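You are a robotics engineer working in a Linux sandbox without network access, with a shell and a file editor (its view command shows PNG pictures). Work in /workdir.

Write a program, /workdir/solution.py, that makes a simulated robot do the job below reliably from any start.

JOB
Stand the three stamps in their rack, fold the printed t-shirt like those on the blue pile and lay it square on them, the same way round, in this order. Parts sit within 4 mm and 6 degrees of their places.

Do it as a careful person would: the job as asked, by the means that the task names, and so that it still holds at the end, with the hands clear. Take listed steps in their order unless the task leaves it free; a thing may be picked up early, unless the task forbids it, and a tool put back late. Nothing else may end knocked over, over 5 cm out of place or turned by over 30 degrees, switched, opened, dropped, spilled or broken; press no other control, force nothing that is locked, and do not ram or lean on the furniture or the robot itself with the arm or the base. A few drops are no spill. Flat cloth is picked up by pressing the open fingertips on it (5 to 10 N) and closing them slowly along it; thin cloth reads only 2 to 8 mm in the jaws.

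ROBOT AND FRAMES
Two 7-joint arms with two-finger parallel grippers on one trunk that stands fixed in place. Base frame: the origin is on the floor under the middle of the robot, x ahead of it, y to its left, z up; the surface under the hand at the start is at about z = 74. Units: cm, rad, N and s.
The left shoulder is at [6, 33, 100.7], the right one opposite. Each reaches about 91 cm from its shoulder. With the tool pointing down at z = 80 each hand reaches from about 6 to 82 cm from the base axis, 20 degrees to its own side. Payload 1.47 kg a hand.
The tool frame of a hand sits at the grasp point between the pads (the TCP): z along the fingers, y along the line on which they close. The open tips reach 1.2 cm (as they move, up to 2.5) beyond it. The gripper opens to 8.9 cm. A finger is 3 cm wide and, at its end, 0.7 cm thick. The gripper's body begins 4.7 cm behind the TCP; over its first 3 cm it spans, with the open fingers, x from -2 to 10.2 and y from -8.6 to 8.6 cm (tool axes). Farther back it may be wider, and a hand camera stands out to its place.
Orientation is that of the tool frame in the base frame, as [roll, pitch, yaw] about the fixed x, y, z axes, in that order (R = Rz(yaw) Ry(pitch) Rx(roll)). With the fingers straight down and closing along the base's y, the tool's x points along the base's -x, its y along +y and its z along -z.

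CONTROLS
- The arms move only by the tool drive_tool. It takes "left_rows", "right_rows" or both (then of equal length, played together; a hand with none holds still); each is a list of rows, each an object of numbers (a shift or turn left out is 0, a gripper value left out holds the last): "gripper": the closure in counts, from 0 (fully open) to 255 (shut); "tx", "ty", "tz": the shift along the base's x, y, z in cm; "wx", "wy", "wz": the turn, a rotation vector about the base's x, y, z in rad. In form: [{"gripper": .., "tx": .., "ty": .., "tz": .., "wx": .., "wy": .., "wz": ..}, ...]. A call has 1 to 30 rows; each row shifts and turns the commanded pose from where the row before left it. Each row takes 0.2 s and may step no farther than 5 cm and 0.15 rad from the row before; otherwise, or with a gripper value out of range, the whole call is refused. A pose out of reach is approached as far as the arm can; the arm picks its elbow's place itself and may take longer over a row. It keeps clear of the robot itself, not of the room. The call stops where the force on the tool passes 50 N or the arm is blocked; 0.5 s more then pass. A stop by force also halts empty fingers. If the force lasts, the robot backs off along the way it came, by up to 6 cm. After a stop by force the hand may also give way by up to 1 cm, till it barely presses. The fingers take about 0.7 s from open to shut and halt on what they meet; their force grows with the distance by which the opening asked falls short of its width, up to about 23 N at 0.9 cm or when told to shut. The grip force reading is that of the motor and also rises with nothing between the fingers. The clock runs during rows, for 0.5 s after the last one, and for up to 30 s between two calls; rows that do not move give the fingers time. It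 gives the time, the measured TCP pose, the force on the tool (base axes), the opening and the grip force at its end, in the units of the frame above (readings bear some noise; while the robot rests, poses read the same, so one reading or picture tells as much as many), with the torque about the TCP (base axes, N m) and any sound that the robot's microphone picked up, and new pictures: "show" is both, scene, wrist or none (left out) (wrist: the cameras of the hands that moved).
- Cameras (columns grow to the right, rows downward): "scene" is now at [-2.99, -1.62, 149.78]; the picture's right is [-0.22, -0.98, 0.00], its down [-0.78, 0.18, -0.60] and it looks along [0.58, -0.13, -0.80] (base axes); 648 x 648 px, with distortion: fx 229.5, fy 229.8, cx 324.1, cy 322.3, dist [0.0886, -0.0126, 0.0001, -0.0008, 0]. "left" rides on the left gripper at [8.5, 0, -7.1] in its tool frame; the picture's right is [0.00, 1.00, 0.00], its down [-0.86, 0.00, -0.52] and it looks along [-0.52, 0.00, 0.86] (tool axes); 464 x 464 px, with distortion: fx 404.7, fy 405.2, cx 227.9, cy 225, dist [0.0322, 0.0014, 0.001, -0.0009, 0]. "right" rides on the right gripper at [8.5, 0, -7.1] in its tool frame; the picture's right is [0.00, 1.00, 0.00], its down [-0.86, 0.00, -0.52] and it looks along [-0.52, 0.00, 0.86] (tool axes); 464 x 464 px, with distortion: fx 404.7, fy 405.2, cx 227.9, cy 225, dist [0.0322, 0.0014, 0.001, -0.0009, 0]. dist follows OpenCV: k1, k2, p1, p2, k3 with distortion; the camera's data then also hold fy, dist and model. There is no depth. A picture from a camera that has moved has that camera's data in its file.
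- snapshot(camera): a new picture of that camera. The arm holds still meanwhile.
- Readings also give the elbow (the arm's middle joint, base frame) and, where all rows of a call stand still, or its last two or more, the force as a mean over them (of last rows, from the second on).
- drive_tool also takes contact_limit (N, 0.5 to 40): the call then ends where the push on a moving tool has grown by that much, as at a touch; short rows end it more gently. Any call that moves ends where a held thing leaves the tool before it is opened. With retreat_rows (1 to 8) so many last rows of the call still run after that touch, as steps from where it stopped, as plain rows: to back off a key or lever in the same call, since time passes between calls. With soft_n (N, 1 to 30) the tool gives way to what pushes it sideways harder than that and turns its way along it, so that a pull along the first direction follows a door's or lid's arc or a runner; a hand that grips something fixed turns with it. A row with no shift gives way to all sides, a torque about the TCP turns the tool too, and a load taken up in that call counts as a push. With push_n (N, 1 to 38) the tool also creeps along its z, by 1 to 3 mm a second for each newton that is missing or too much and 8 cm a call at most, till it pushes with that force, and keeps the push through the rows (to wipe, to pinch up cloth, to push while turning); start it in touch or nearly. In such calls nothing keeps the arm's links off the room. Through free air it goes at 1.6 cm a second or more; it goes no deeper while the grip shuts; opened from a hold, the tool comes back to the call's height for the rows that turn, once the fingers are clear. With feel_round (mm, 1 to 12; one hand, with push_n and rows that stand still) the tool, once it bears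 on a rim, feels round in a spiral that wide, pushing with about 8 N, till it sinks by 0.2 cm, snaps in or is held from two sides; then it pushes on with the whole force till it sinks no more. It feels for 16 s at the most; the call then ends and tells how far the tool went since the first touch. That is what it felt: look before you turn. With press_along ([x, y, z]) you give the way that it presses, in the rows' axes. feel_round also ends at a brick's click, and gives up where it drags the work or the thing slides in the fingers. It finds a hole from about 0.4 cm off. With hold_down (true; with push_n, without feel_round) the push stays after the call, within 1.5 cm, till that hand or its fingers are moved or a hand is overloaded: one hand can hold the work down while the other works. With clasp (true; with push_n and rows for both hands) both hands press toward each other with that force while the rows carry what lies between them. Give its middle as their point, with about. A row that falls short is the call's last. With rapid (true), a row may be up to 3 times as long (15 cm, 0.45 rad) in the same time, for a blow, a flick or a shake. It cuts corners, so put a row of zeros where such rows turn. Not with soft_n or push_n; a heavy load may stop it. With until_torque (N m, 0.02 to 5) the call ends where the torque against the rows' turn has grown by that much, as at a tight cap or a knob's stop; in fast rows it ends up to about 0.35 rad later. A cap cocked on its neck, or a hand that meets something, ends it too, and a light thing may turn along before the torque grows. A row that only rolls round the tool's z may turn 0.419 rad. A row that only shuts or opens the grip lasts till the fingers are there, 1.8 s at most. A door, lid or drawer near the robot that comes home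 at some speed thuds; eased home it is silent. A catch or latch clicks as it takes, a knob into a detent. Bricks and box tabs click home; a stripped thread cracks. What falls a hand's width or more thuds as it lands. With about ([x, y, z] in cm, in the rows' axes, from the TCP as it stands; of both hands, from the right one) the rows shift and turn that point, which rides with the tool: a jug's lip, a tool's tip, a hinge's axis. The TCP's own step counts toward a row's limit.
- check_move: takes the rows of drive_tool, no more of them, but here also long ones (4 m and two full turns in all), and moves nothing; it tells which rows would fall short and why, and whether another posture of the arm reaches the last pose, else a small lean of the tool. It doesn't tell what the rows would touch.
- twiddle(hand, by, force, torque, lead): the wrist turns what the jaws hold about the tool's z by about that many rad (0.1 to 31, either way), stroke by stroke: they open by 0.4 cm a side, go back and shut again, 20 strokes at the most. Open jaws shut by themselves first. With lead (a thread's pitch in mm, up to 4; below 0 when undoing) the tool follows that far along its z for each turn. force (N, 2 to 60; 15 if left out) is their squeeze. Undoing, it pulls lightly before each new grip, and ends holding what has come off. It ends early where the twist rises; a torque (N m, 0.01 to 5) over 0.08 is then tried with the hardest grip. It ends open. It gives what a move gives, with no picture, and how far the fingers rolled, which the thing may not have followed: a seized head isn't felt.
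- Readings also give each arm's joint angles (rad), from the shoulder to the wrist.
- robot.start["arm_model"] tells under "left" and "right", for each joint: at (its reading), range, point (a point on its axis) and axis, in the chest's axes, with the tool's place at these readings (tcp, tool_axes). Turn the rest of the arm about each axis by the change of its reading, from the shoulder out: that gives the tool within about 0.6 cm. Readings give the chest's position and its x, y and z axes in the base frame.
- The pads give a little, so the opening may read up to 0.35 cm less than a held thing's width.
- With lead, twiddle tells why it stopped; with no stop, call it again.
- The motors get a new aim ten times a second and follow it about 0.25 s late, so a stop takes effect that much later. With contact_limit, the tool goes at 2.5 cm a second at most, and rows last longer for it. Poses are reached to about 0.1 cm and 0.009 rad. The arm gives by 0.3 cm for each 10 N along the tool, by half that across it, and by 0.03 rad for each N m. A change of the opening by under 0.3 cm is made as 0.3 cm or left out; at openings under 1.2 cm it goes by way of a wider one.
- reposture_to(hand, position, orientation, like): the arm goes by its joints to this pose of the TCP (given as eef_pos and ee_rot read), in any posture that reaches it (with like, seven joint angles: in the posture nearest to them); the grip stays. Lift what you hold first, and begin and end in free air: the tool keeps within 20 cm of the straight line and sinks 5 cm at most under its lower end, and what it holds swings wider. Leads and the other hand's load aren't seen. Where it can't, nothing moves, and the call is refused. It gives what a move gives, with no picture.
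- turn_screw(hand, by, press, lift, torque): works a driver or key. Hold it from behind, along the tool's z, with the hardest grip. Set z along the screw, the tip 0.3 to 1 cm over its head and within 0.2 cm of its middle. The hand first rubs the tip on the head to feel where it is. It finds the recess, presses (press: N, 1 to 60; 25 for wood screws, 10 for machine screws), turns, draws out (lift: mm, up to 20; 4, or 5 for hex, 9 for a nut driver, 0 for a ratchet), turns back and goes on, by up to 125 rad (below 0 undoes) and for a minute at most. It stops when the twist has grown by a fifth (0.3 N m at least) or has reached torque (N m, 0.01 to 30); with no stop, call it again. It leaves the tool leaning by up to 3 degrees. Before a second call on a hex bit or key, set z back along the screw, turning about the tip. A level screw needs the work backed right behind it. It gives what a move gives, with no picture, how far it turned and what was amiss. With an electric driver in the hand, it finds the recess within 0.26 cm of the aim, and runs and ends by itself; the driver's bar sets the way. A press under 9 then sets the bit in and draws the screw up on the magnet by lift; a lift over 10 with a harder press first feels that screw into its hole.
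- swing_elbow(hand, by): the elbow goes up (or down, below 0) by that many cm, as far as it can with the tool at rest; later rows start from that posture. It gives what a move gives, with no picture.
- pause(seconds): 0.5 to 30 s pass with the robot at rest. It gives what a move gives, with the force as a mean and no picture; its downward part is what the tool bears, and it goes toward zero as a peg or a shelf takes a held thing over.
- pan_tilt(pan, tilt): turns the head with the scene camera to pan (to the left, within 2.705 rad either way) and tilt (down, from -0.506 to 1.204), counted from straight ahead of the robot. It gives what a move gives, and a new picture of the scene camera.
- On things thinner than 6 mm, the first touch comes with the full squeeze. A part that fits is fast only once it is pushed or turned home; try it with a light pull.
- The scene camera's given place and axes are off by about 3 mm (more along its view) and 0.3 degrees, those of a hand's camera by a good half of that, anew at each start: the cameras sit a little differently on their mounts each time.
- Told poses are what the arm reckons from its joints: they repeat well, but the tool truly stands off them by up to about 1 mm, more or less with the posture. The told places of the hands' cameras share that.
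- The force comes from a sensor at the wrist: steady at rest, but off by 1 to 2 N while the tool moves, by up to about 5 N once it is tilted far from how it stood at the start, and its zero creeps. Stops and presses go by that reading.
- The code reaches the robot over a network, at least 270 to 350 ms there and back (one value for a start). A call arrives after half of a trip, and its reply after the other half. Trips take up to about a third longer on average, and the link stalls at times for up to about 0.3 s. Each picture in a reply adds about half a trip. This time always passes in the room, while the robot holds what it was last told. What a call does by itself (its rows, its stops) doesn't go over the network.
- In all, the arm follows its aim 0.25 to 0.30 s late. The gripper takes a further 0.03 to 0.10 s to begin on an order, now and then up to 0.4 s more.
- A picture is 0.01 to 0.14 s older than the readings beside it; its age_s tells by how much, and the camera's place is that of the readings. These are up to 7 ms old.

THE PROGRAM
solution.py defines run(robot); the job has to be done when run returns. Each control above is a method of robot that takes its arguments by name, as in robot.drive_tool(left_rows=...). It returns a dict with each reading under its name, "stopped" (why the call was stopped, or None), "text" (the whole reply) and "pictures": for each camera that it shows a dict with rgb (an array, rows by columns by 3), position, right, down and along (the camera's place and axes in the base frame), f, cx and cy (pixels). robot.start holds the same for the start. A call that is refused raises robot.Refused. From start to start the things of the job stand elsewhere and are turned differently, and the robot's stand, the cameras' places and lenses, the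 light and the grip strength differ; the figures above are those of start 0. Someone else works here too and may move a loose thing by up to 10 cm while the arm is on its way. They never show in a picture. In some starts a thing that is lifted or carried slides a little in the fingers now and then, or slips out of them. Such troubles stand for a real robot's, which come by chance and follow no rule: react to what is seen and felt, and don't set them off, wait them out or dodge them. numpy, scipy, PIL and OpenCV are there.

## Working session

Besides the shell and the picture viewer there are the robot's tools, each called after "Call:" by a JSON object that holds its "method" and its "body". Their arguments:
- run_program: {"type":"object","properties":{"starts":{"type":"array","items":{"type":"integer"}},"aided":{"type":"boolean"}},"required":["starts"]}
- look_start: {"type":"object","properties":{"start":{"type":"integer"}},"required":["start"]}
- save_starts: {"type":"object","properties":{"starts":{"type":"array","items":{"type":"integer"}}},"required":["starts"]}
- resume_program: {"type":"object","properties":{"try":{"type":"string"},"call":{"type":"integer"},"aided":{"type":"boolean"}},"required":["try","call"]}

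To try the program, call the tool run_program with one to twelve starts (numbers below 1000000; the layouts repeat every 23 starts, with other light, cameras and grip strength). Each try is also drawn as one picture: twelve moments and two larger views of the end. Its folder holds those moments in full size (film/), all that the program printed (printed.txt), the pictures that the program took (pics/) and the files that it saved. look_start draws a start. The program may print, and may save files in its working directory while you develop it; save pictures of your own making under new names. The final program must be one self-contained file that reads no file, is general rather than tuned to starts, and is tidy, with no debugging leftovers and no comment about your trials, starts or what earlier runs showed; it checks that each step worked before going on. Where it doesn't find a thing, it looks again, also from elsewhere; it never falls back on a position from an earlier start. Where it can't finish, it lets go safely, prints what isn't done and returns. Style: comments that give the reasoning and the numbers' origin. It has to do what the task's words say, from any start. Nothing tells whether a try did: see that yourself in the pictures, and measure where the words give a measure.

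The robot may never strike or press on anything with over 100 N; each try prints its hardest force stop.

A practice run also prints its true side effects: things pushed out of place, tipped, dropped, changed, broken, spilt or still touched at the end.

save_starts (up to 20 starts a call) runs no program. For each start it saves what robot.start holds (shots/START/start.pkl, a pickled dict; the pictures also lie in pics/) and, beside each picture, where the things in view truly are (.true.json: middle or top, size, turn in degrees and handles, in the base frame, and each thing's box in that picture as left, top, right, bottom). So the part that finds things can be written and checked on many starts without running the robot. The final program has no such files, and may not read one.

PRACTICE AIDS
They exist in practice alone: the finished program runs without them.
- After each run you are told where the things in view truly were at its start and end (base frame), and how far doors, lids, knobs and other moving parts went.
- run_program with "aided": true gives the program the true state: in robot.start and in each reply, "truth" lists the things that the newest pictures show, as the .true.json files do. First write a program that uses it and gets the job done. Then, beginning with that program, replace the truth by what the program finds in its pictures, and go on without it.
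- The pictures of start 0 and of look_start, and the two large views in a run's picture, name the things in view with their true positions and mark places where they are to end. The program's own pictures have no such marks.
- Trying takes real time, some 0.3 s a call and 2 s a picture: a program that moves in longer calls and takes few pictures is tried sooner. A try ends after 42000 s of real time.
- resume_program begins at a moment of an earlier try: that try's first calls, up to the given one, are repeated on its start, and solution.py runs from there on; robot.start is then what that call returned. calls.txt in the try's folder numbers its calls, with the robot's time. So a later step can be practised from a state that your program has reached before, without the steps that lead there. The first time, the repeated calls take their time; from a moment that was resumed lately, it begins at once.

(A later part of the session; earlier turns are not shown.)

Call:
{"method": "run_program", "body": {"starts": [100,101,102,103,104,105,106,107,108,109,110,111]}}

```text
start 100: the program ran to its end; ended at 437 s after 156 calls; force stops 0; side effects: none; picture: runs/023_start100/film.png
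truly, at the start (base frame, cm): stamp rack middle [45.6, 27.4, 75.0], turned -86.0 degrees; carved stamp middle [43.1, 6.3, 76.3], turned 58.0 degrees; carved stamp middle [40.4, 15.7, 76.3], turned -69.0 degrees; carved stamp middle [60.0, 15.8, 76.3], turned 151.0 degrees; printed t-shirt middle [55.1, -20.0, 74.2], its own corners (two of the hem, then the upper outer ends) [[32.0, -3.3, 74.2], [32.0, -36.6, 74.2], [66.6, -45.2, 74.3], [66.6, 5.2, 74.3]], the middle of its top edge [75.4, -20.0, 74.2], 100% lying open
truly, at the end (base frame, cm): stamp rack middle [45.3, 27.7, 75.0], turned -86.0 degrees; carved stamp middle [39.1, 27.2, 77.3], turned 95.0 degrees; carved stamp middle [45.4, 27.6, 77.3], turned -86.0 degrees; carved stamp middle [51.6, 28.0, 77.3], turned 93.0 degrees; printed t-shirt middle [45.2, -54.1, 79.3], its own corners (two of the hem, then the upper outer ends) [[53.4, -49.2, 79.0], [53.9, -56.2, 79.0], [50.8, -50.9, 78.9], [48.9, -58.4, 79.4]], the middle of its top edge [56.6, -52.5, 78.3], 27% lying open; folded blue t-shirt middle [46.9, -54.8, 77.1], turned -91.0 degrees; folded blue t-shirt middle [47.9, -55.7, 75.0], turned -93.0 degrees
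The three stamps stand in their rack.
The t-shirt lies on the pile, with its edges up to 1.1 cm and its size 1.2 cm beyond the pile's, and its print 1.2 cm off theirs.

start 101: the program ran to its end; ended at 456 s after 166 calls; force stops 0; side effects: none; picture: runs/023_start101/film.png
truly, at the start (base frame, cm): stamp rack middle [62.5, 24.0, 75.0], turned 95.0 degrees; carved stamp middle [47.7, 0.7, 76.3], turned -170.0 degrees; carved stamp middle [70.3, 9.9, 76.3], turned -106.0 degrees; carved stamp middle [46.3, 25.6, 76.3], turned -16.0 degrees; printed t-shirt middle [65.1, -20.0, 74.2], its own corners (two of the hem, then the upper outer ends) [[42.0, -3.3, 74.2], [42.0, -36.6, 74.2], [76.6, -45.2, 74.3], [76.6, 5.2, 74.3]], the middle of its top edge [85.4, -20.0, 74.2], 100% lying open
truly, at the end (base frame, cm): stamp rack middle [62.1, 24.3, 75.0], turned 95.0 degrees; carved stamp middle [55.9, 23.7, 77.3], turned -84.0 degrees; carved stamp middle [68.2, 24.8, 77.3], turned -86.0 degrees; carved stamp middle [62.2, 24.2, 77.3], turned -85.0 degrees; printed t-shirt middle [53.2, -56.6, 79.4], its own corners (two of the hem, then the upper outer ends) [[61.4, -49.1, 78.8], [61.9, -59.0, 79.1], [59.2, -52.8, 78.7], [57.1, -60.2, 79.6]], the middle of its top edge [64.6, -54.1, 78.3], 28% lying open; folded blue t-shirt middle [54.4, -56.4, 77.1], turned -77.0 degrees
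The three stamps stand in their rack.
The t-shirt lies on the pile, with its edges up to 0.2 cm and its size 0.1 cm beyond the pile's, and its print 0.8 cm off theirs.

start 102: the program ran to its end; ended at 411 s after 156 calls; force stops 0; side effects: none; picture: runs/023_start102/film.png
truly, at the start (base frame, cm): stamp rack middle [59.4, 32.5, 75.0], turned 93.0 degrees; carved stamp middle [55.1, 8.2, 76.3], turned -180.0 degrees; carved stamp middle [63.7, 22.2, 76.3], turned -40.0 degrees; carved stamp middle [44.8, 16.0, 76.3], turned -17.0 degrees; printed t-shirt middle [60.1, -15.0, 74.2], its own corners (two of the hem, then the upper outer ends) [[37.0, 1.7, 74.2], [37.0, -31.6, 74.2], [71.6, -40.2, 74.3], [71.6, 10.2, 74.3]], the middle of its top edge [80.4, -15.0, 74.2], 100% lying open
truly, at the end (base frame, cm): stamp rack middle [59.0, 32.9, 75.0], turned 92.0 degrees; carved stamp middle [52.9, 32.7, 77.3], turned -87.0 degrees; carved stamp middle [65.2, 33.1, 77.3], turned -88.0 degrees; carved stamp middle [59.0, 32.9, 77.3], turned 93.0 degrees; printed t-shirt middle [48.3, -52.8, 79.3], its own corners (two of the hem, then the upper outer ends) [[54.7, -48.2, 79.5], [56.0, -55.1, 79.0], [54.3, -50.5, 78.7], [54.1, -56.6, 79.5]], the middle of its top edge [60.3, -51.3, 78.3], 29% lying open; folded blue t-shirt middle [50.3, -52.8, 77.1], turned -85.0 degrees; folded blue t-shirt middle [51.6, -53.3, 75.0], turned -88.0 degrees
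The three stamps stand in their rack.
The t-shirt lies on the pile, with its edges up to 1.0 cm and its size 1.0 cm beyond the pile's, and its print 0.9 cm off theirs.

start 103: the program ran to its end; ended at 516 s after 176 calls; force stops 0; side effects: none; picture: runs/023_start103/film.png
truly, at the start (base frame, cm): stamp rack middle [74.0, 19.0, 75.0], turned 53.0 degrees; carved stamp middle [49.0, -3.5, 76.3], turned -133.0 degrees; carved stamp middle [57.9, 0.8, 76.3], turned 102.0 degrees; carved stamp middle [68.4, -9.0, 76.3], turned 162.0 degrees; printed t-shirt middle [70.1, -30.0, 74.2], its own corners (two of the hem, then the upper outer ends) [[47.0, -13.3, 74.2], [47.0, -46.6, 74.2], [81.6, -55.2, 74.3], [81.6, -4.8, 74.3]], the middle of its top edge [90.4, -30.0, 74.2], 100% lying open
truly, at the end (base frame, cm): stamp rack middle [73.3, 18.7, 75.0], turned 52.0 degrees; carved stamp middle [78.3, 14.9, 77.3], turned -127.0 degrees; carved stamp middle [73.4, 18.6, 77.3], turned 51.0 degrees; carved stamp middle [68.5, 22.5, 77.3], turned -128.0 degrees; printed t-shirt middle [69.1, -68.2, 79.4], its own corners (two of the hem, then the upper outer ends) [[74.5, -67.0, 78.7], [75.8, -71.5, 79.3], [75.4, -66.1, 78.9], [73.1, -73.1, 79.5]], the middle of its top edge [80.8, -68.3, 78.3], 27% lying open
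The three stamps stand in their rack.
The t-shirt lies on the pile, with its edges up to 0.8 cm and its size 1.0 cm beyond the pile's, and its print 0.2 cm off theirs.

start 104: the program ran to its end; ended at 608 s after 222 calls; force stops 1, the hardest at 50 N; side effects: none; picture: runs/023_start104/film.png
truly, at the start (base frame, cm): stamp rack middle [60.7, 19.5, 75.0], turned -86.0 degrees; carved stamp middle [54.4, -5.2, 76.3], turned 171.0 degrees; carved stamp middle [57.5, 3.8, 76.3], turned -52.0 degrees; carved stamp middle [65.1, 4.8, 76.3], turned 38.0 degrees; printed t-shirt middle [70.1, -30.0, 74.2], its own corners (two of the hem, then the upper outer ends) [[47.0, -13.3, 74.2], [47.0, -46.6, 74.2], [81.6, -55.2, 74.3], [81.6, -4.8, 74.3]], the middle of its top edge [90.4, -30.0, 74.2], 100% lying open
truly, at the end (base frame, cm): stamp rack middle [60.3, 19.9, 75.0], turned -87.0 degrees; carved stamp middle [60.4, 19.8, 77.3], turned -87.0 degrees; carved stamp middle [66.6, 20.1, 77.3], turned -87.0 degrees; carved stamp middle [54.2, 19.5, 77.3], turned 94.0 degrees; printed t-shirt middle [67.7, -69.1, 79.2], its own corners (two of the hem, then the upper outer ends) [[76.6, -65.7, 79.1], [75.8, -73.7, 79.0], [73.6, -66.6, 78.8], [72.5, -73.5, 79.7]], the middle of its top edge [79.0, -70.2, 78.3], 28% lying open
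The three stamps stand in their rack.
The t-shirt lies on the pile, with its edges up to 0.6 cm and its size 0.3 cm beyond the pile's, and its print 0.3 cm off theirs.

start 105: the program ran to its end; ended at 448 s after 156 calls; force stops 0; side effects: none; picture: runs/023_start105/film.png
truly, at the start (base frame, cm): stamp rack middle [67.7, 10.6, 75.0], turned -88.0 degrees; carved stamp middle [59.9, 20.1, 76.3], turned -46.0 degrees; carved stamp middle [45.5, -6.5, 76.3], turned 19.0 degrees; carved stamp middle [58.3, -0.7, 76.3], turned -76.0 degrees; printed t-shirt middle [60.1, -30.0, 74.2], its own corners (two of the hem, then the upper outer ends) [[37.0, -13.3, 74.2], [37.0, -46.6, 74.2], [71.6, -55.2, 74.3], [71.6, -4.8, 74.3]], the middle of its top edge [80.4, -30.0, 74.2], 100% lying open
truly, at the end (base frame, cm): stamp rack middle [67.4, 10.9, 75.0], turned -89.0 degrees; carved stamp middle [73.6, 10.9, 77.3], turned -89.0 degrees; carved stamp middle [61.2, 10.7, 77.3], turned 92.0 degrees; carved stamp middle [67.4, 10.9, 77.3], turned -88.0 degrees; printed t-shirt middle [51.2, -71.9, 79.5], its own corners (two of the hem, then the upper outer ends) [[54.8, -62.3, 80.3], [59.9, -69.1, 79.0], [54.6, -66.4, 79.7], [56.7, -74.6, 79.6]], the middle of its top edge [60.8, -66.6, 78.3], 27% lying open
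The three stamps stand in their rack.
The t-shirt lies on the pile, with its edges up to 0.1 cm and its size 0.1 cm beyond the pile's, and its print 1.2 cm off theirs.

start 106: the program ran to its end; ended at 554 s after 195 calls; force stops 0; side effects: none; picture: runs/023_start106/film.png
truly, at the start (base frame, cm): stamp rack middle [62.9, 20.0, 75.0], turned 112.0 degrees; carved stamp middle [47.5, 8.0, 76.3], turned -3.0 degrees; carved stamp middle [64.9, -4.1, 76.3], turned 113.0 degrees; carved stamp middle [54.3, -3.6, 76.3], turned 10.0 degrees; printed t-shirt middle [70.1, -30.0, 74.2], its own corners (two of the hem, then the upper outer ends) [[47.0, -13.3, 74.2], [47.0, -46.6, 74.2], [81.6, -55.2, 74.3], [81.6, -4.8, 74.3]], the middle of its top edge [90.4, -30.0, 74.2], 100% lying open
truly, at the end (base frame, cm): stamp rack middle [62.4, 20.2, 75.0], turned 111.0 degrees; carved stamp middle [62.5, 20.1, 77.3], turned -69.0 degrees; carved stamp middle [68.3, 22.4, 77.3], turned 111.0 degrees; carved stamp middle [56.8, 17.9, 77.3], turned 112.0 degrees; printed t-shirt middle [58.3, -67.5, 79.4], its own corners (two of the hem, then the upper outer ends) [[64.7, -65.6, 79.1], [66.7, -68.8, 79.0], [64.0, -63.9, 79.1], [62.3, -72.3, 79.5]], the middle of its top edge [69.4, -65.9, 78.3], 26% lying open
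The three stamps stand in their rack.
The t-shirt lies on the pile, with its edges up to 0.0 cm and its size -0.0 cm beyond the pile's, and its print 1.2 cm off theirs.

start 107: the program ran to its end; ended at 443 s after 156 calls; force stops 0; side effects: none; picture: runs/023_start107/film.png
truly, at the start (base frame, cm): stamp rack middle [61.3, 36.8, 75.0], turned -164.0 degrees; carved stamp middle [40.1, 34.1, 76.3], turned -171.0 degrees; carved stamp middle [52.4, 12.5, 76.3], turned -74.0 degrees; carved stamp middle [33.6, 12.1, 76.3], turned -55.0 degrees; printed t-shirt middle [55.1, -10.0, 74.2], its own corners (two of the hem, then the upper outer ends) [[32.0, 6.7, 74.2], [32.0, -26.6, 74.2], [66.6, -35.2, 74.3], [66.6, 15.2, 74.3]], the middle of its top edge [75.4, -10.0, 74.2], 100% lying open
truly, at the end (base frame, cm): stamp rack middle [60.7, 37.0, 75.0], turned -164.0 degrees; carved stamp middle [59.1, 42.9, 77.3], turned -164.0 degrees; carved stamp middle [60.8, 36.9, 77.3], turned 15.0 degrees; carved stamp middle [62.4, 31.0, 77.3], turned 17.0 degrees; printed t-shirt middle [42.7, -48.6, 79.3], its own corners (two of the hem, then the upper outer ends) [[44.6, -43.8, 79.6], [52.9, -49.9, 78.8], [45.7, -43.3, 79.5], [47.9, -51.4, 79.5]], the middle of its top edge [53.2, -43.7, 78.3], 28% lying open; folded blue t-shirt middle [44.6, -49.4, 77.1], turned -74.0 degrees; folded blue t-shirt middle [45.9, -49.3, 75.0], turned -77.0 degrees
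The three stamps stand in their rack.
The t-shirt lies on the pile, with its edges up to 1.9 cm and its size 1.8 cm beyond the pile's, and its print 1.4 cm off theirs.

start 108: the program ran to its end; ended at 428 s after 156 calls; force stops 0; side effects: none; picture: runs/023_start108/film.png
truly, at the start (base frame, cm): stamp rack middle [68.9, 18.3, 75.0], turned 54.0 degrees; carved stamp middle [49.3, 23.2, 76.3], turned 99.0 degrees; carved stamp middle [41.3, 29.0, 76.3], turned 113.0 degrees; carved stamp middle [42.4, 15.2, 76.3], turned -172.0 degrees; printed t-shirt middle [60.1, -20.0, 74.2], its own corners (two of the hem, then the upper outer ends) [[37.0, -3.3, 74.2], [37.0, -36.6, 74.2], [71.6, -45.2, 74.3], [71.6, 5.2, 74.3]], the middle of its top edge [80.4, -20.0, 74.2], 100% lying open
truly, at the end (base frame, cm): stamp rack middle [68.6, 18.2, 75.0], turned 54.0 degrees; carved stamp middle [73.8, 14.6, 77.3], turned 55.0 degrees; carved stamp middle [68.7, 18.2, 77.3], turned 54.0 degrees; carved stamp middle [63.7, 21.8, 77.3], turned -126.0 degrees; printed t-shirt middle [49.1, -61.3, 79.3], its own corners (two of the hem, then the upper outer ends) [[56.1, -55.6, 79.1], [58.3, -62.5, 79.0], [54.3, -59.3, 78.7], [54.8, -64.8, 79.8]], the middle of its top edge [60.7, -59.4, 78.4], 28% lying open; folded blue t-shirt middle [50.1, -60.8, 77.1], turned -74.0 degrees
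The three stamps stand in their rack.
The t-shirt lies on the pile, with its edges up to 0.5 cm and its size 0.6 cm beyond the pile's, and its print 0.7 cm off theirs.

start 109: the program ran to its end; ended at 455 s after 166 calls; force stops 0; side effects: none; picture: runs/023_start109/film.png
truly, at the start (base frame, cm): stamp rack middle [64.4, 28.6, 75.0], turned -5.0 degrees; carved stamp middle [55.9, 32.5, 76.3], turned -2.0 degrees; carved stamp middle [42.4, 20.5, 76.3], turned 58.0 degrees; carved stamp middle [54.0, 17.4, 76.3], turned 122.0 degrees; printed t-shirt middle [65.1, -10.0, 74.2], its own corners (two of the hem, then the upper outer ends) [[42.0, 6.7, 74.2], [42.0, -26.6, 74.2], [76.6, -35.2, 74.3], [76.6, 15.2, 74.3]], the middle of its top edge [85.4, -10.0, 74.2], 100% lying open
truly, at the end (base frame, cm): stamp rack middle [63.9, 28.6, 75.0], turned -6.0 degrees; carved stamp middle [64.5, 34.8, 77.3], turned -7.0 degrees; carved stamp middle [63.9, 28.7, 77.3], turned -5.0 degrees; carved stamp middle [63.2, 22.4, 77.3], turned 175.0 degrees; printed t-shirt middle [55.2, -47.1, 79.4], its own corners (two of the hem, then the upper outer ends) [[61.3, -42.5, 79.9], [64.2, -49.9, 79.1], [60.3, -43.8, 79.4], [60.1, -50.6, 79.5]], the middle of its top edge [66.2, -44.2, 78.3], 29% lying open; folded blue t-shirt middle [56.6, -46.6, 77.1], turned -79.0 degrees
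The three stamps stand in their rack.
The t-shirt lies on the pile, with its edges up to 0.5 cm and its size 0.9 cm beyond the pile's, and its print 1.1 cm off theirs.

start 110: the program ran to its end; ended at 443 s after 156 calls; force stops 0; side effects: none; picture: runs/023_start110/film.png
truly, at the start (base frame, cm): stamp rack middle [69.3, 17.2, 75.0], turned -102.0 degrees; carved stamp middle [47.3, 26.8, 76.3], turned 33.0 degrees; carved stamp middle [50.7, -2.2, 76.3], turned -55.0 degrees; carved stamp middle [41.4, 2.5, 76.3], turned -160.0 degrees; printed t-shirt middle [60.1, -25.0, 74.2], its own corners (two of the hem, then the upper outer ends) [[37.0, -8.3, 74.2], [37.0, -41.6, 74.2], [71.6, -50.2, 74.3], [71.6, 0.2, 74.3]], the middle of its top edge [80.4, -25.0, 74.2], 100% lying open
truly, at the end (base frame, cm): stamp rack middle [68.9, 17.8, 75.0], turned -103.0 degrees; carved stamp middle [62.9, 19.2, 77.3], turned 77.0 degrees; carved stamp middle [75.0, 16.3, 77.3], turned -104.0 degrees; carved stamp middle [69.0, 17.8, 77.3], turned -103.0 degrees; printed t-shirt middle [56.4, -65.4, 79.4], its own corners (two of the hem, then the upper outer ends) [[64.9, -63.7, 78.9], [63.4, -70.2, 78.8], [63.1, -64.9, 78.7], [57.9, -71.1, 79.5]], the middle of its top edge [67.5, -68.9, 78.3], 28% lying open
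The three stamps stand in their rack.
The t-shirt lies on the pile, with its edges up to 0.7 cm and its size 0.6 cm beyond the pile's, and its print 0.6 cm off theirs.

start 111: the program ran to its end; ended at 523 s after 189 calls; force stops 0; side effects: none; picture: runs/023_start111/film.png
truly, at the start (base frame, cm): stamp rack middle [60.5, 28.7, 75.0], turned 131.0 degrees; carved stamp middle [49.3, 2.3, 76.3], turned 140.0 degrees; carved stamp middle [71.6, 10.0, 76.3], turned -158.0 degrees; carved stamp middle [67.9, -2.6, 76.3], turned 103.0 degrees; printed t-shirt middle [70.1, -25.0, 74.2], its own corners (two of the hem, then the upper outer ends) [[47.0, -8.3, 74.2], [47.0, -41.6, 74.2], [81.6, -50.2, 74.3], [81.6, 0.2, 74.3]], the middle of its top edge [90.4, -25.0, 74.2], 100% lying open
truly, at the end (base frame, cm): stamp rack middle [59.9, 28.8, 75.0], turned 130.0 degrees; carved stamp middle [60.0, 28.8, 77.3], turned 131.0 degrees; carved stamp middle [55.2, 24.8, 77.3], turned 131.0 degrees; carved stamp middle [64.7, 32.8, 77.3], turned 130.0 degrees; printed t-shirt middle [67.5, -65.8, 79.3], its own corners (two of the hem, then the upper outer ends) [[77.1, -64.9, 79.2], [76.0, -72.0, 79.2], [73.5, -65.8, 78.8], [71.3, -71.2, 79.6]], the middle of its top edge [77.8, -69.4, 78.3], 27% lying open
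The three stamps stand in their rack.
The t-shirt lies on the pile, with its edges up to 0.8 cm and its size 0.1 cm beyond the pile's, and its print 1.1 cm off theirs.
```

```bash
cd /workdir/dev && cat side.py; python side.py 023 -1; cp a.png final023.png; for d in ../runs/023_start*; do echo $d; cat $d/printed.txt; done | head -60; ls ../runs/023_start104; grep -n -i "stop" ../runs/023_start104/calls.txt | cut -c1-220 | head -40
```

```text
from util import *
import sys,glob
from PIL import Image
ims=[]
for R in sorted(glob.glob(f'/workdir/runs/{sys.argv[1]}_start*'),key=lambda r:int(r.split('start')[1])):
    f=sorted(glob.glob(R+'/pics/*_right.png'))[int(sys.argv[2])]; im=np.array(Image.open(f).convert('RGB')); im=(255*(im/255)**.75).astype(np.uint8)[40:400].copy()
    cv2.putText(im,R.split('start')[1],(3,20),0,.7,(255,0,0),2); ims.append(im)
save('a.png',grid(ims,4))
../runs/023_start100
The three stamps stand in their rack.
The t-shirt lies on the pile, with its edges up to 1.1 cm and its size 1.2 cm beyond the pile's, and its print 1.2 cm off theirs.
../runs/023_start101
The three stamps stand in their rack.
The t-shirt lies on the pile, with its edges up to 0.2 cm and its size 0.1 cm beyond the pile's, and its print 0.8 cm off theirs.
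../runs/023_start102
The three stamps stand in their rack.
The t-shirt lies on the pile, with its edges up to 1.0 cm and its size 1.0 cm beyond the pile's, and its print 0.9 cm off theirs.
../runs/023_start103
The three stamps stand in their rack.
The t-shirt lies on the pile, with its edges up to 0.8 cm and its size 1.0 cm beyond the pile's, and its print 0.2 cm off theirs.
../runs/023_start104
The three stamps stand in their rack.
The t-shirt lies on the pile, with its edges up to 0.6 cm and its size 0.3 cm beyond the pile's, and its print 0.3 cm off theirs.
../runs/023_start105
The three stamps stand in their rack.
The t-shirt lies on the pile, with its edges up to 0.1 cm and its size 0.1 cm beyond the pile's, and its print 1.2 cm off theirs.
../runs/023_start106
The three stamps stand in their rack.
The t-shirt lies on the pile, with its edges up to 0.0 cm and its size -0.0 cm beyond the pile's, and its print 1.2 cm off theirs.
../runs/023_start107
The three stamps stand in their rack.
The t-shirt lies on the pile, with its edges up to 1.9 cm and its size 1.8 cm beyond the pile's, and its print 1.4 cm off theirs.
../runs/023_start108
The three stamps stand in their rack.
The t-shirt lies on the pile, with its edges up to 0.5 cm and its size 0.6 cm beyond the pile's, and its print 0.7 cm off theirs.
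../runs/023_start109
The three stamps stand in their rack.
The t-shirt lies on the pile, with its edges up to 0.5 cm and its size 0.9 cm beyond the pile's, and its print 1.1 cm off theirs.
../runs/023_start110
The three stamps stand in their rack.
The t-shirt lies on the pile, with its edges up to 0.7 cm and its size 0.6 cm beyond the pile's, and its print 0.6 cm off theirs.
../runs/023_start111
The three stamps stand in their rack.
The t-shirt lies on the pile, with its edges up to 0.8 cm and its size 0.1 cm beyond the pile's, and its print 1.1 cm off theirs.
calls.txt
film
film.png
pics
printed.txt
solution.py
```

View /workdir/dev/final023.png

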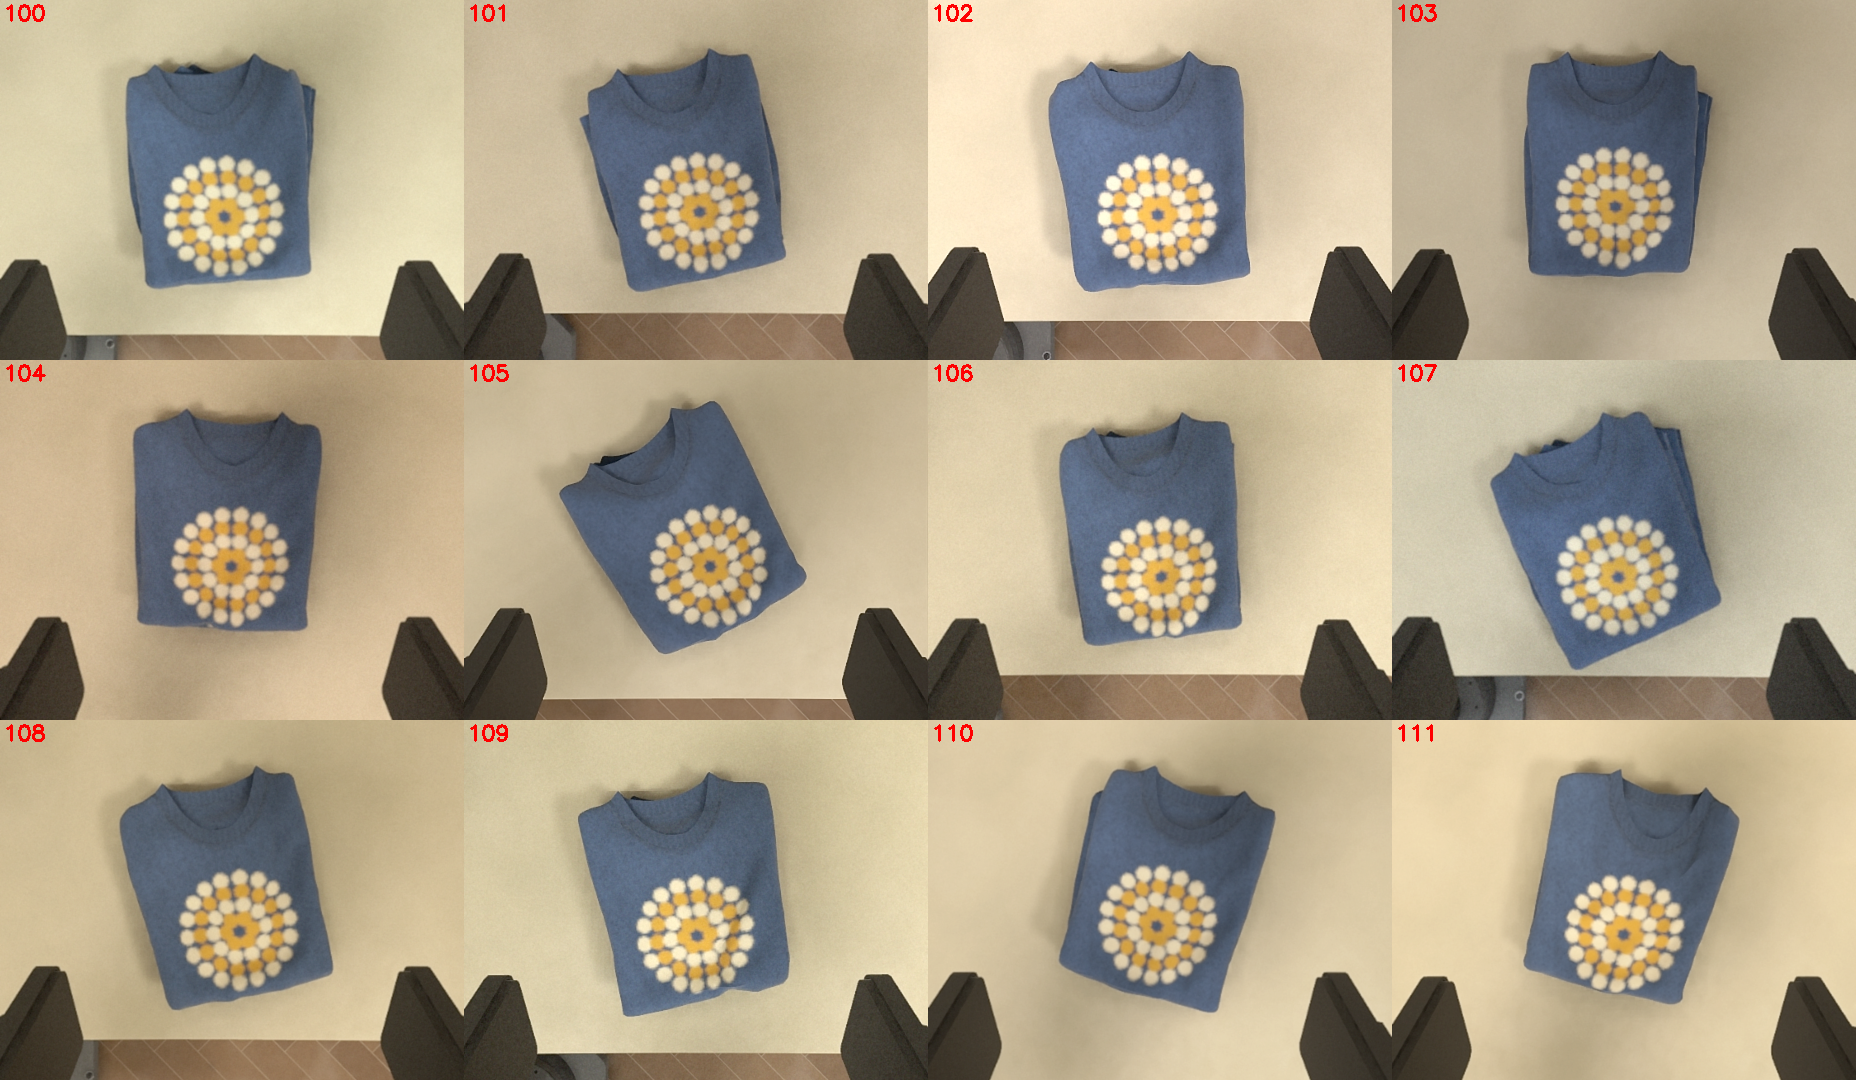

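```bash
cd /workdir/runs/023_start104; cat calls.txt | cut -c1-150 | head -230
```

```text
1 2.1 s reposture_to
2 5.2 s reposture_to
3 6.6 s pan_tilt
4 7.1 s snapshot
5 9.7 s reposture_to
6 10.0 s snapshot
7 13.6 s reposture_to
8 13.9 s snapshot
9 17.0 s reposture_to
10 17.3 s snapshot
11 21.7 s reposture_to
12 23.3 s drive_tool
13 28.2 s drive_tool
14 30.7 s drive_tool
15 35.1 s drive_tool
16 42.3 s drive_tool
17 45.0 s drive_tool
18 46.6 s drive_tool
19 49.9 s reposture_to
20 50.2 s snapshot
21 52.8 s reposture_to
22 53.1 s snapshot
23 56.3 s reposture_to
24 56.6 s snapshot
25 59.1 s reposture_to
26 60.7 s drive_tool
27 64.9 s drive_tool
28 67.3 s drive_tool
29 70.7 s drive_tool
30 73.3 s drive_tool
31 75.6 s drive_tool
32 78.8 s reposture_to
33 79.1 s snapshot
34 83.2 s reposture_to
35 84.7 s drive_tool
36 89.7 s drive_tool
37 91.3 s drive_tool
38 91.8 s snapshot
39 95.1 s drive_tool
40 100.6 s drive_tool
41 103.9 s drive_tool
42 105.6 s drive_tool
43 106.8 s drive_tool
44 110.4 s reposture_to
45 110.7 s snapshot
46 114.8 s reposture_to
47 116.3 s drive_tool
48 121.2 s drive_tool
49 124.6 s drive_tool
50 127.2 s drive_tool
51 130.5 s reposture_to
52 130.8 s snapshot
53 133.9 s reposture_to
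54 134.2 s snapshot
55 136.2 s reposture_to
56 137.8 s drive_tool
57 142.0 s drive_tool
58 144.0 s drive_tool
59 149.8 s drive_tool
60 156.9 s drive_tool
61 160.3 s drive_tool
62 162.4 s drive_tool
63 165.6 s reposture_to
64 165.9 s snapshot
65 168.6 s reposture_to
66 168.9 s snapshot
67 172.0 s reposture_to
68 172.3 s snapshot
69 177.8 s reposture_to
70 179.2 s drive_tool
71 184.9 s drive_tool
72 187.3 s drive_tool
73 187.8 s snapshot
74 193.3 s drive_tool
75 198.6 s drive_tool
76 201.9 s drive_tool
77 203.3 s drive_tool
78 204.6 s drive_tool
79 209.9 s reposture_to
80 210.2 s snapshot
81 212.9 s reposture_to
82 213.2 s snapshot
83 215.7 s reposture_to
84 216.0 s snapshot
85 219.1 s reposture_to
86 221.5 s drive_tool
87 225.7 s drive_tool
88 227.9 s drive_tool
89 232.3 s drive_tool
90 239.5 s drive_tool
91 242.2 s drive_tool
92 243.8 s drive_tool
93 245.6 s reposture_to
94 245.8 s snapshot
95 248.3 s reposture_to
96 248.6 s snapshot
97 251.3 s reposture_to
98 251.6 s snapshot
99 254.2 s reposture_to
100 254.7 s snapshot
101 258.1 s reposture_to
102 259.5 s drive_tool
103 263.3 s reposture_to
104 264.7 s drive_tool
105 266.8 s drive_tool
106 271.2 s drive_tool
107 273.6 s drive_tool
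108 277.0 s reposture_to
109 278.7 s drive_tool
110 282.7 s reposture_to
111 283.1 s snapshot
112 287.6 s reposture_to
113 289.0 s drive_tool
114 291.6 s reposture_to
115 293.7 s drive_tool
116 297.1 s drive_tool
117 299.0 s drive_tool
118 301.8 s reposture_to
119 303.6 s drive_tool
120 308.1 s reposture_to
121 308.4 s snapshot
122 312.9 s reposture_to
123 314.6 s drive_tool
124 316.7 s reposture_to
125 318.1 s drive_tool
126 320.2 s drive_tool
127 328.8 s drive_tool
128 335.6 s drive_tool
129 337.5 s drive_tool
130 338.9 s drive_tool
131 341.2 s reposture_to
132 343.1 s drive_tool
133 347.4 s reposture_to
134 347.7 s snapshot
135 352.4 s reposture_to
136 354.0 s drive_tool
137 356.4 s reposture_to
138 358.0 s drive_tool
139 360.0 s drive_tool
140 368.9 s drive_tool
141 375.1 s drive_tool
142 376.9 s drive_tool
143 379.2 s drive_tool
144 381.8 s reposture_to
145 384.5 s drive_tool
146 389.0 s reposture_to
147 389.3 s snapshot
148 394.3 s reposture_to
149 395.7 s drive_tool
150 398.1 s reposture_to
151 399.7 s drive_tool
152 401.8 s drive_tool
153 407.5 s drive_tool
154 409.5 s drive_tool
155 412.5 s reposture_to
156 414.0 s drive_tool
157 417.7 s reposture_to
158 418.1 s snapshot
159 422.2 s reposture_to
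160 423.7 s drive_tool
161 426.6 s reposture_to
162 428.6 s drive_tool
163 431.8 s drive_tool
164 433.8 s drive_tool
165 437.5 s reposture_to
166 438.9 s drive_tool
167 442.2 s reposture_to
168 442.5 s snapshot
169 447.7 s reposture_to
170 449.3 s drive_tool
171 454.3 s reposture_to
172 456.0 s drive_tool
173 458.0 s drive_tool
174 466.9 s drive_tool
175 471.3 s drive_tool
176 474.3 s drive_tool
177 479.3 s reposture_to
178 480.9 s drive_tool
179 485.4 s reposture_to
180 485.7 s snapshot
181 490.7 s reposture_to
182 492.3 s drive_tool
183 497.4 s reposture_to
184 498.8 s drive_tool
185 500.8 s drive_tool
186 509.6 s drive_tool
187 515.1 s drive_tool
188 517.7 s drive_tool
189 523.0 s reposture_to
190 524.7 s drive_tool
191 527.1 s reposture_to
192 527.4 s snapshot
193 530.8 s reposture_to
194 531.1 s snapshot
195 535.2 s reposture_to
196 537.0 s drive_tool
197 544.3 s drive_tool
198 546.9 s drive_tool
199 548.7 s drive_tool
200 550.4 s reposture_to
201 550.7 s snapshot
202 553.4 s reposture_to
203 554.8 s drive_tool
204 556.7 s drive_tool
205 565.7 s drive_tool
206 572.6 s drive_tool
207 576.0 s drive_tool
208 578.6 s drive_tool
209 579.9 s drive_tool
210 583.1 s reposture_to
211 584.7 s drive_tool
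212 586.6 s drive_tool
213 590.8 s drive_tool
214 592.4 s drive_tool
215 593.6 s reposture_to
216 595.1 s drive_tool
217 597.1 s drive_tool
218 601.1 s drive_tool
219 602.9 s drive_tool
220 604.5 s reposture_to
221 604.8 s snapshot
222 607.5 s reposture_to
```

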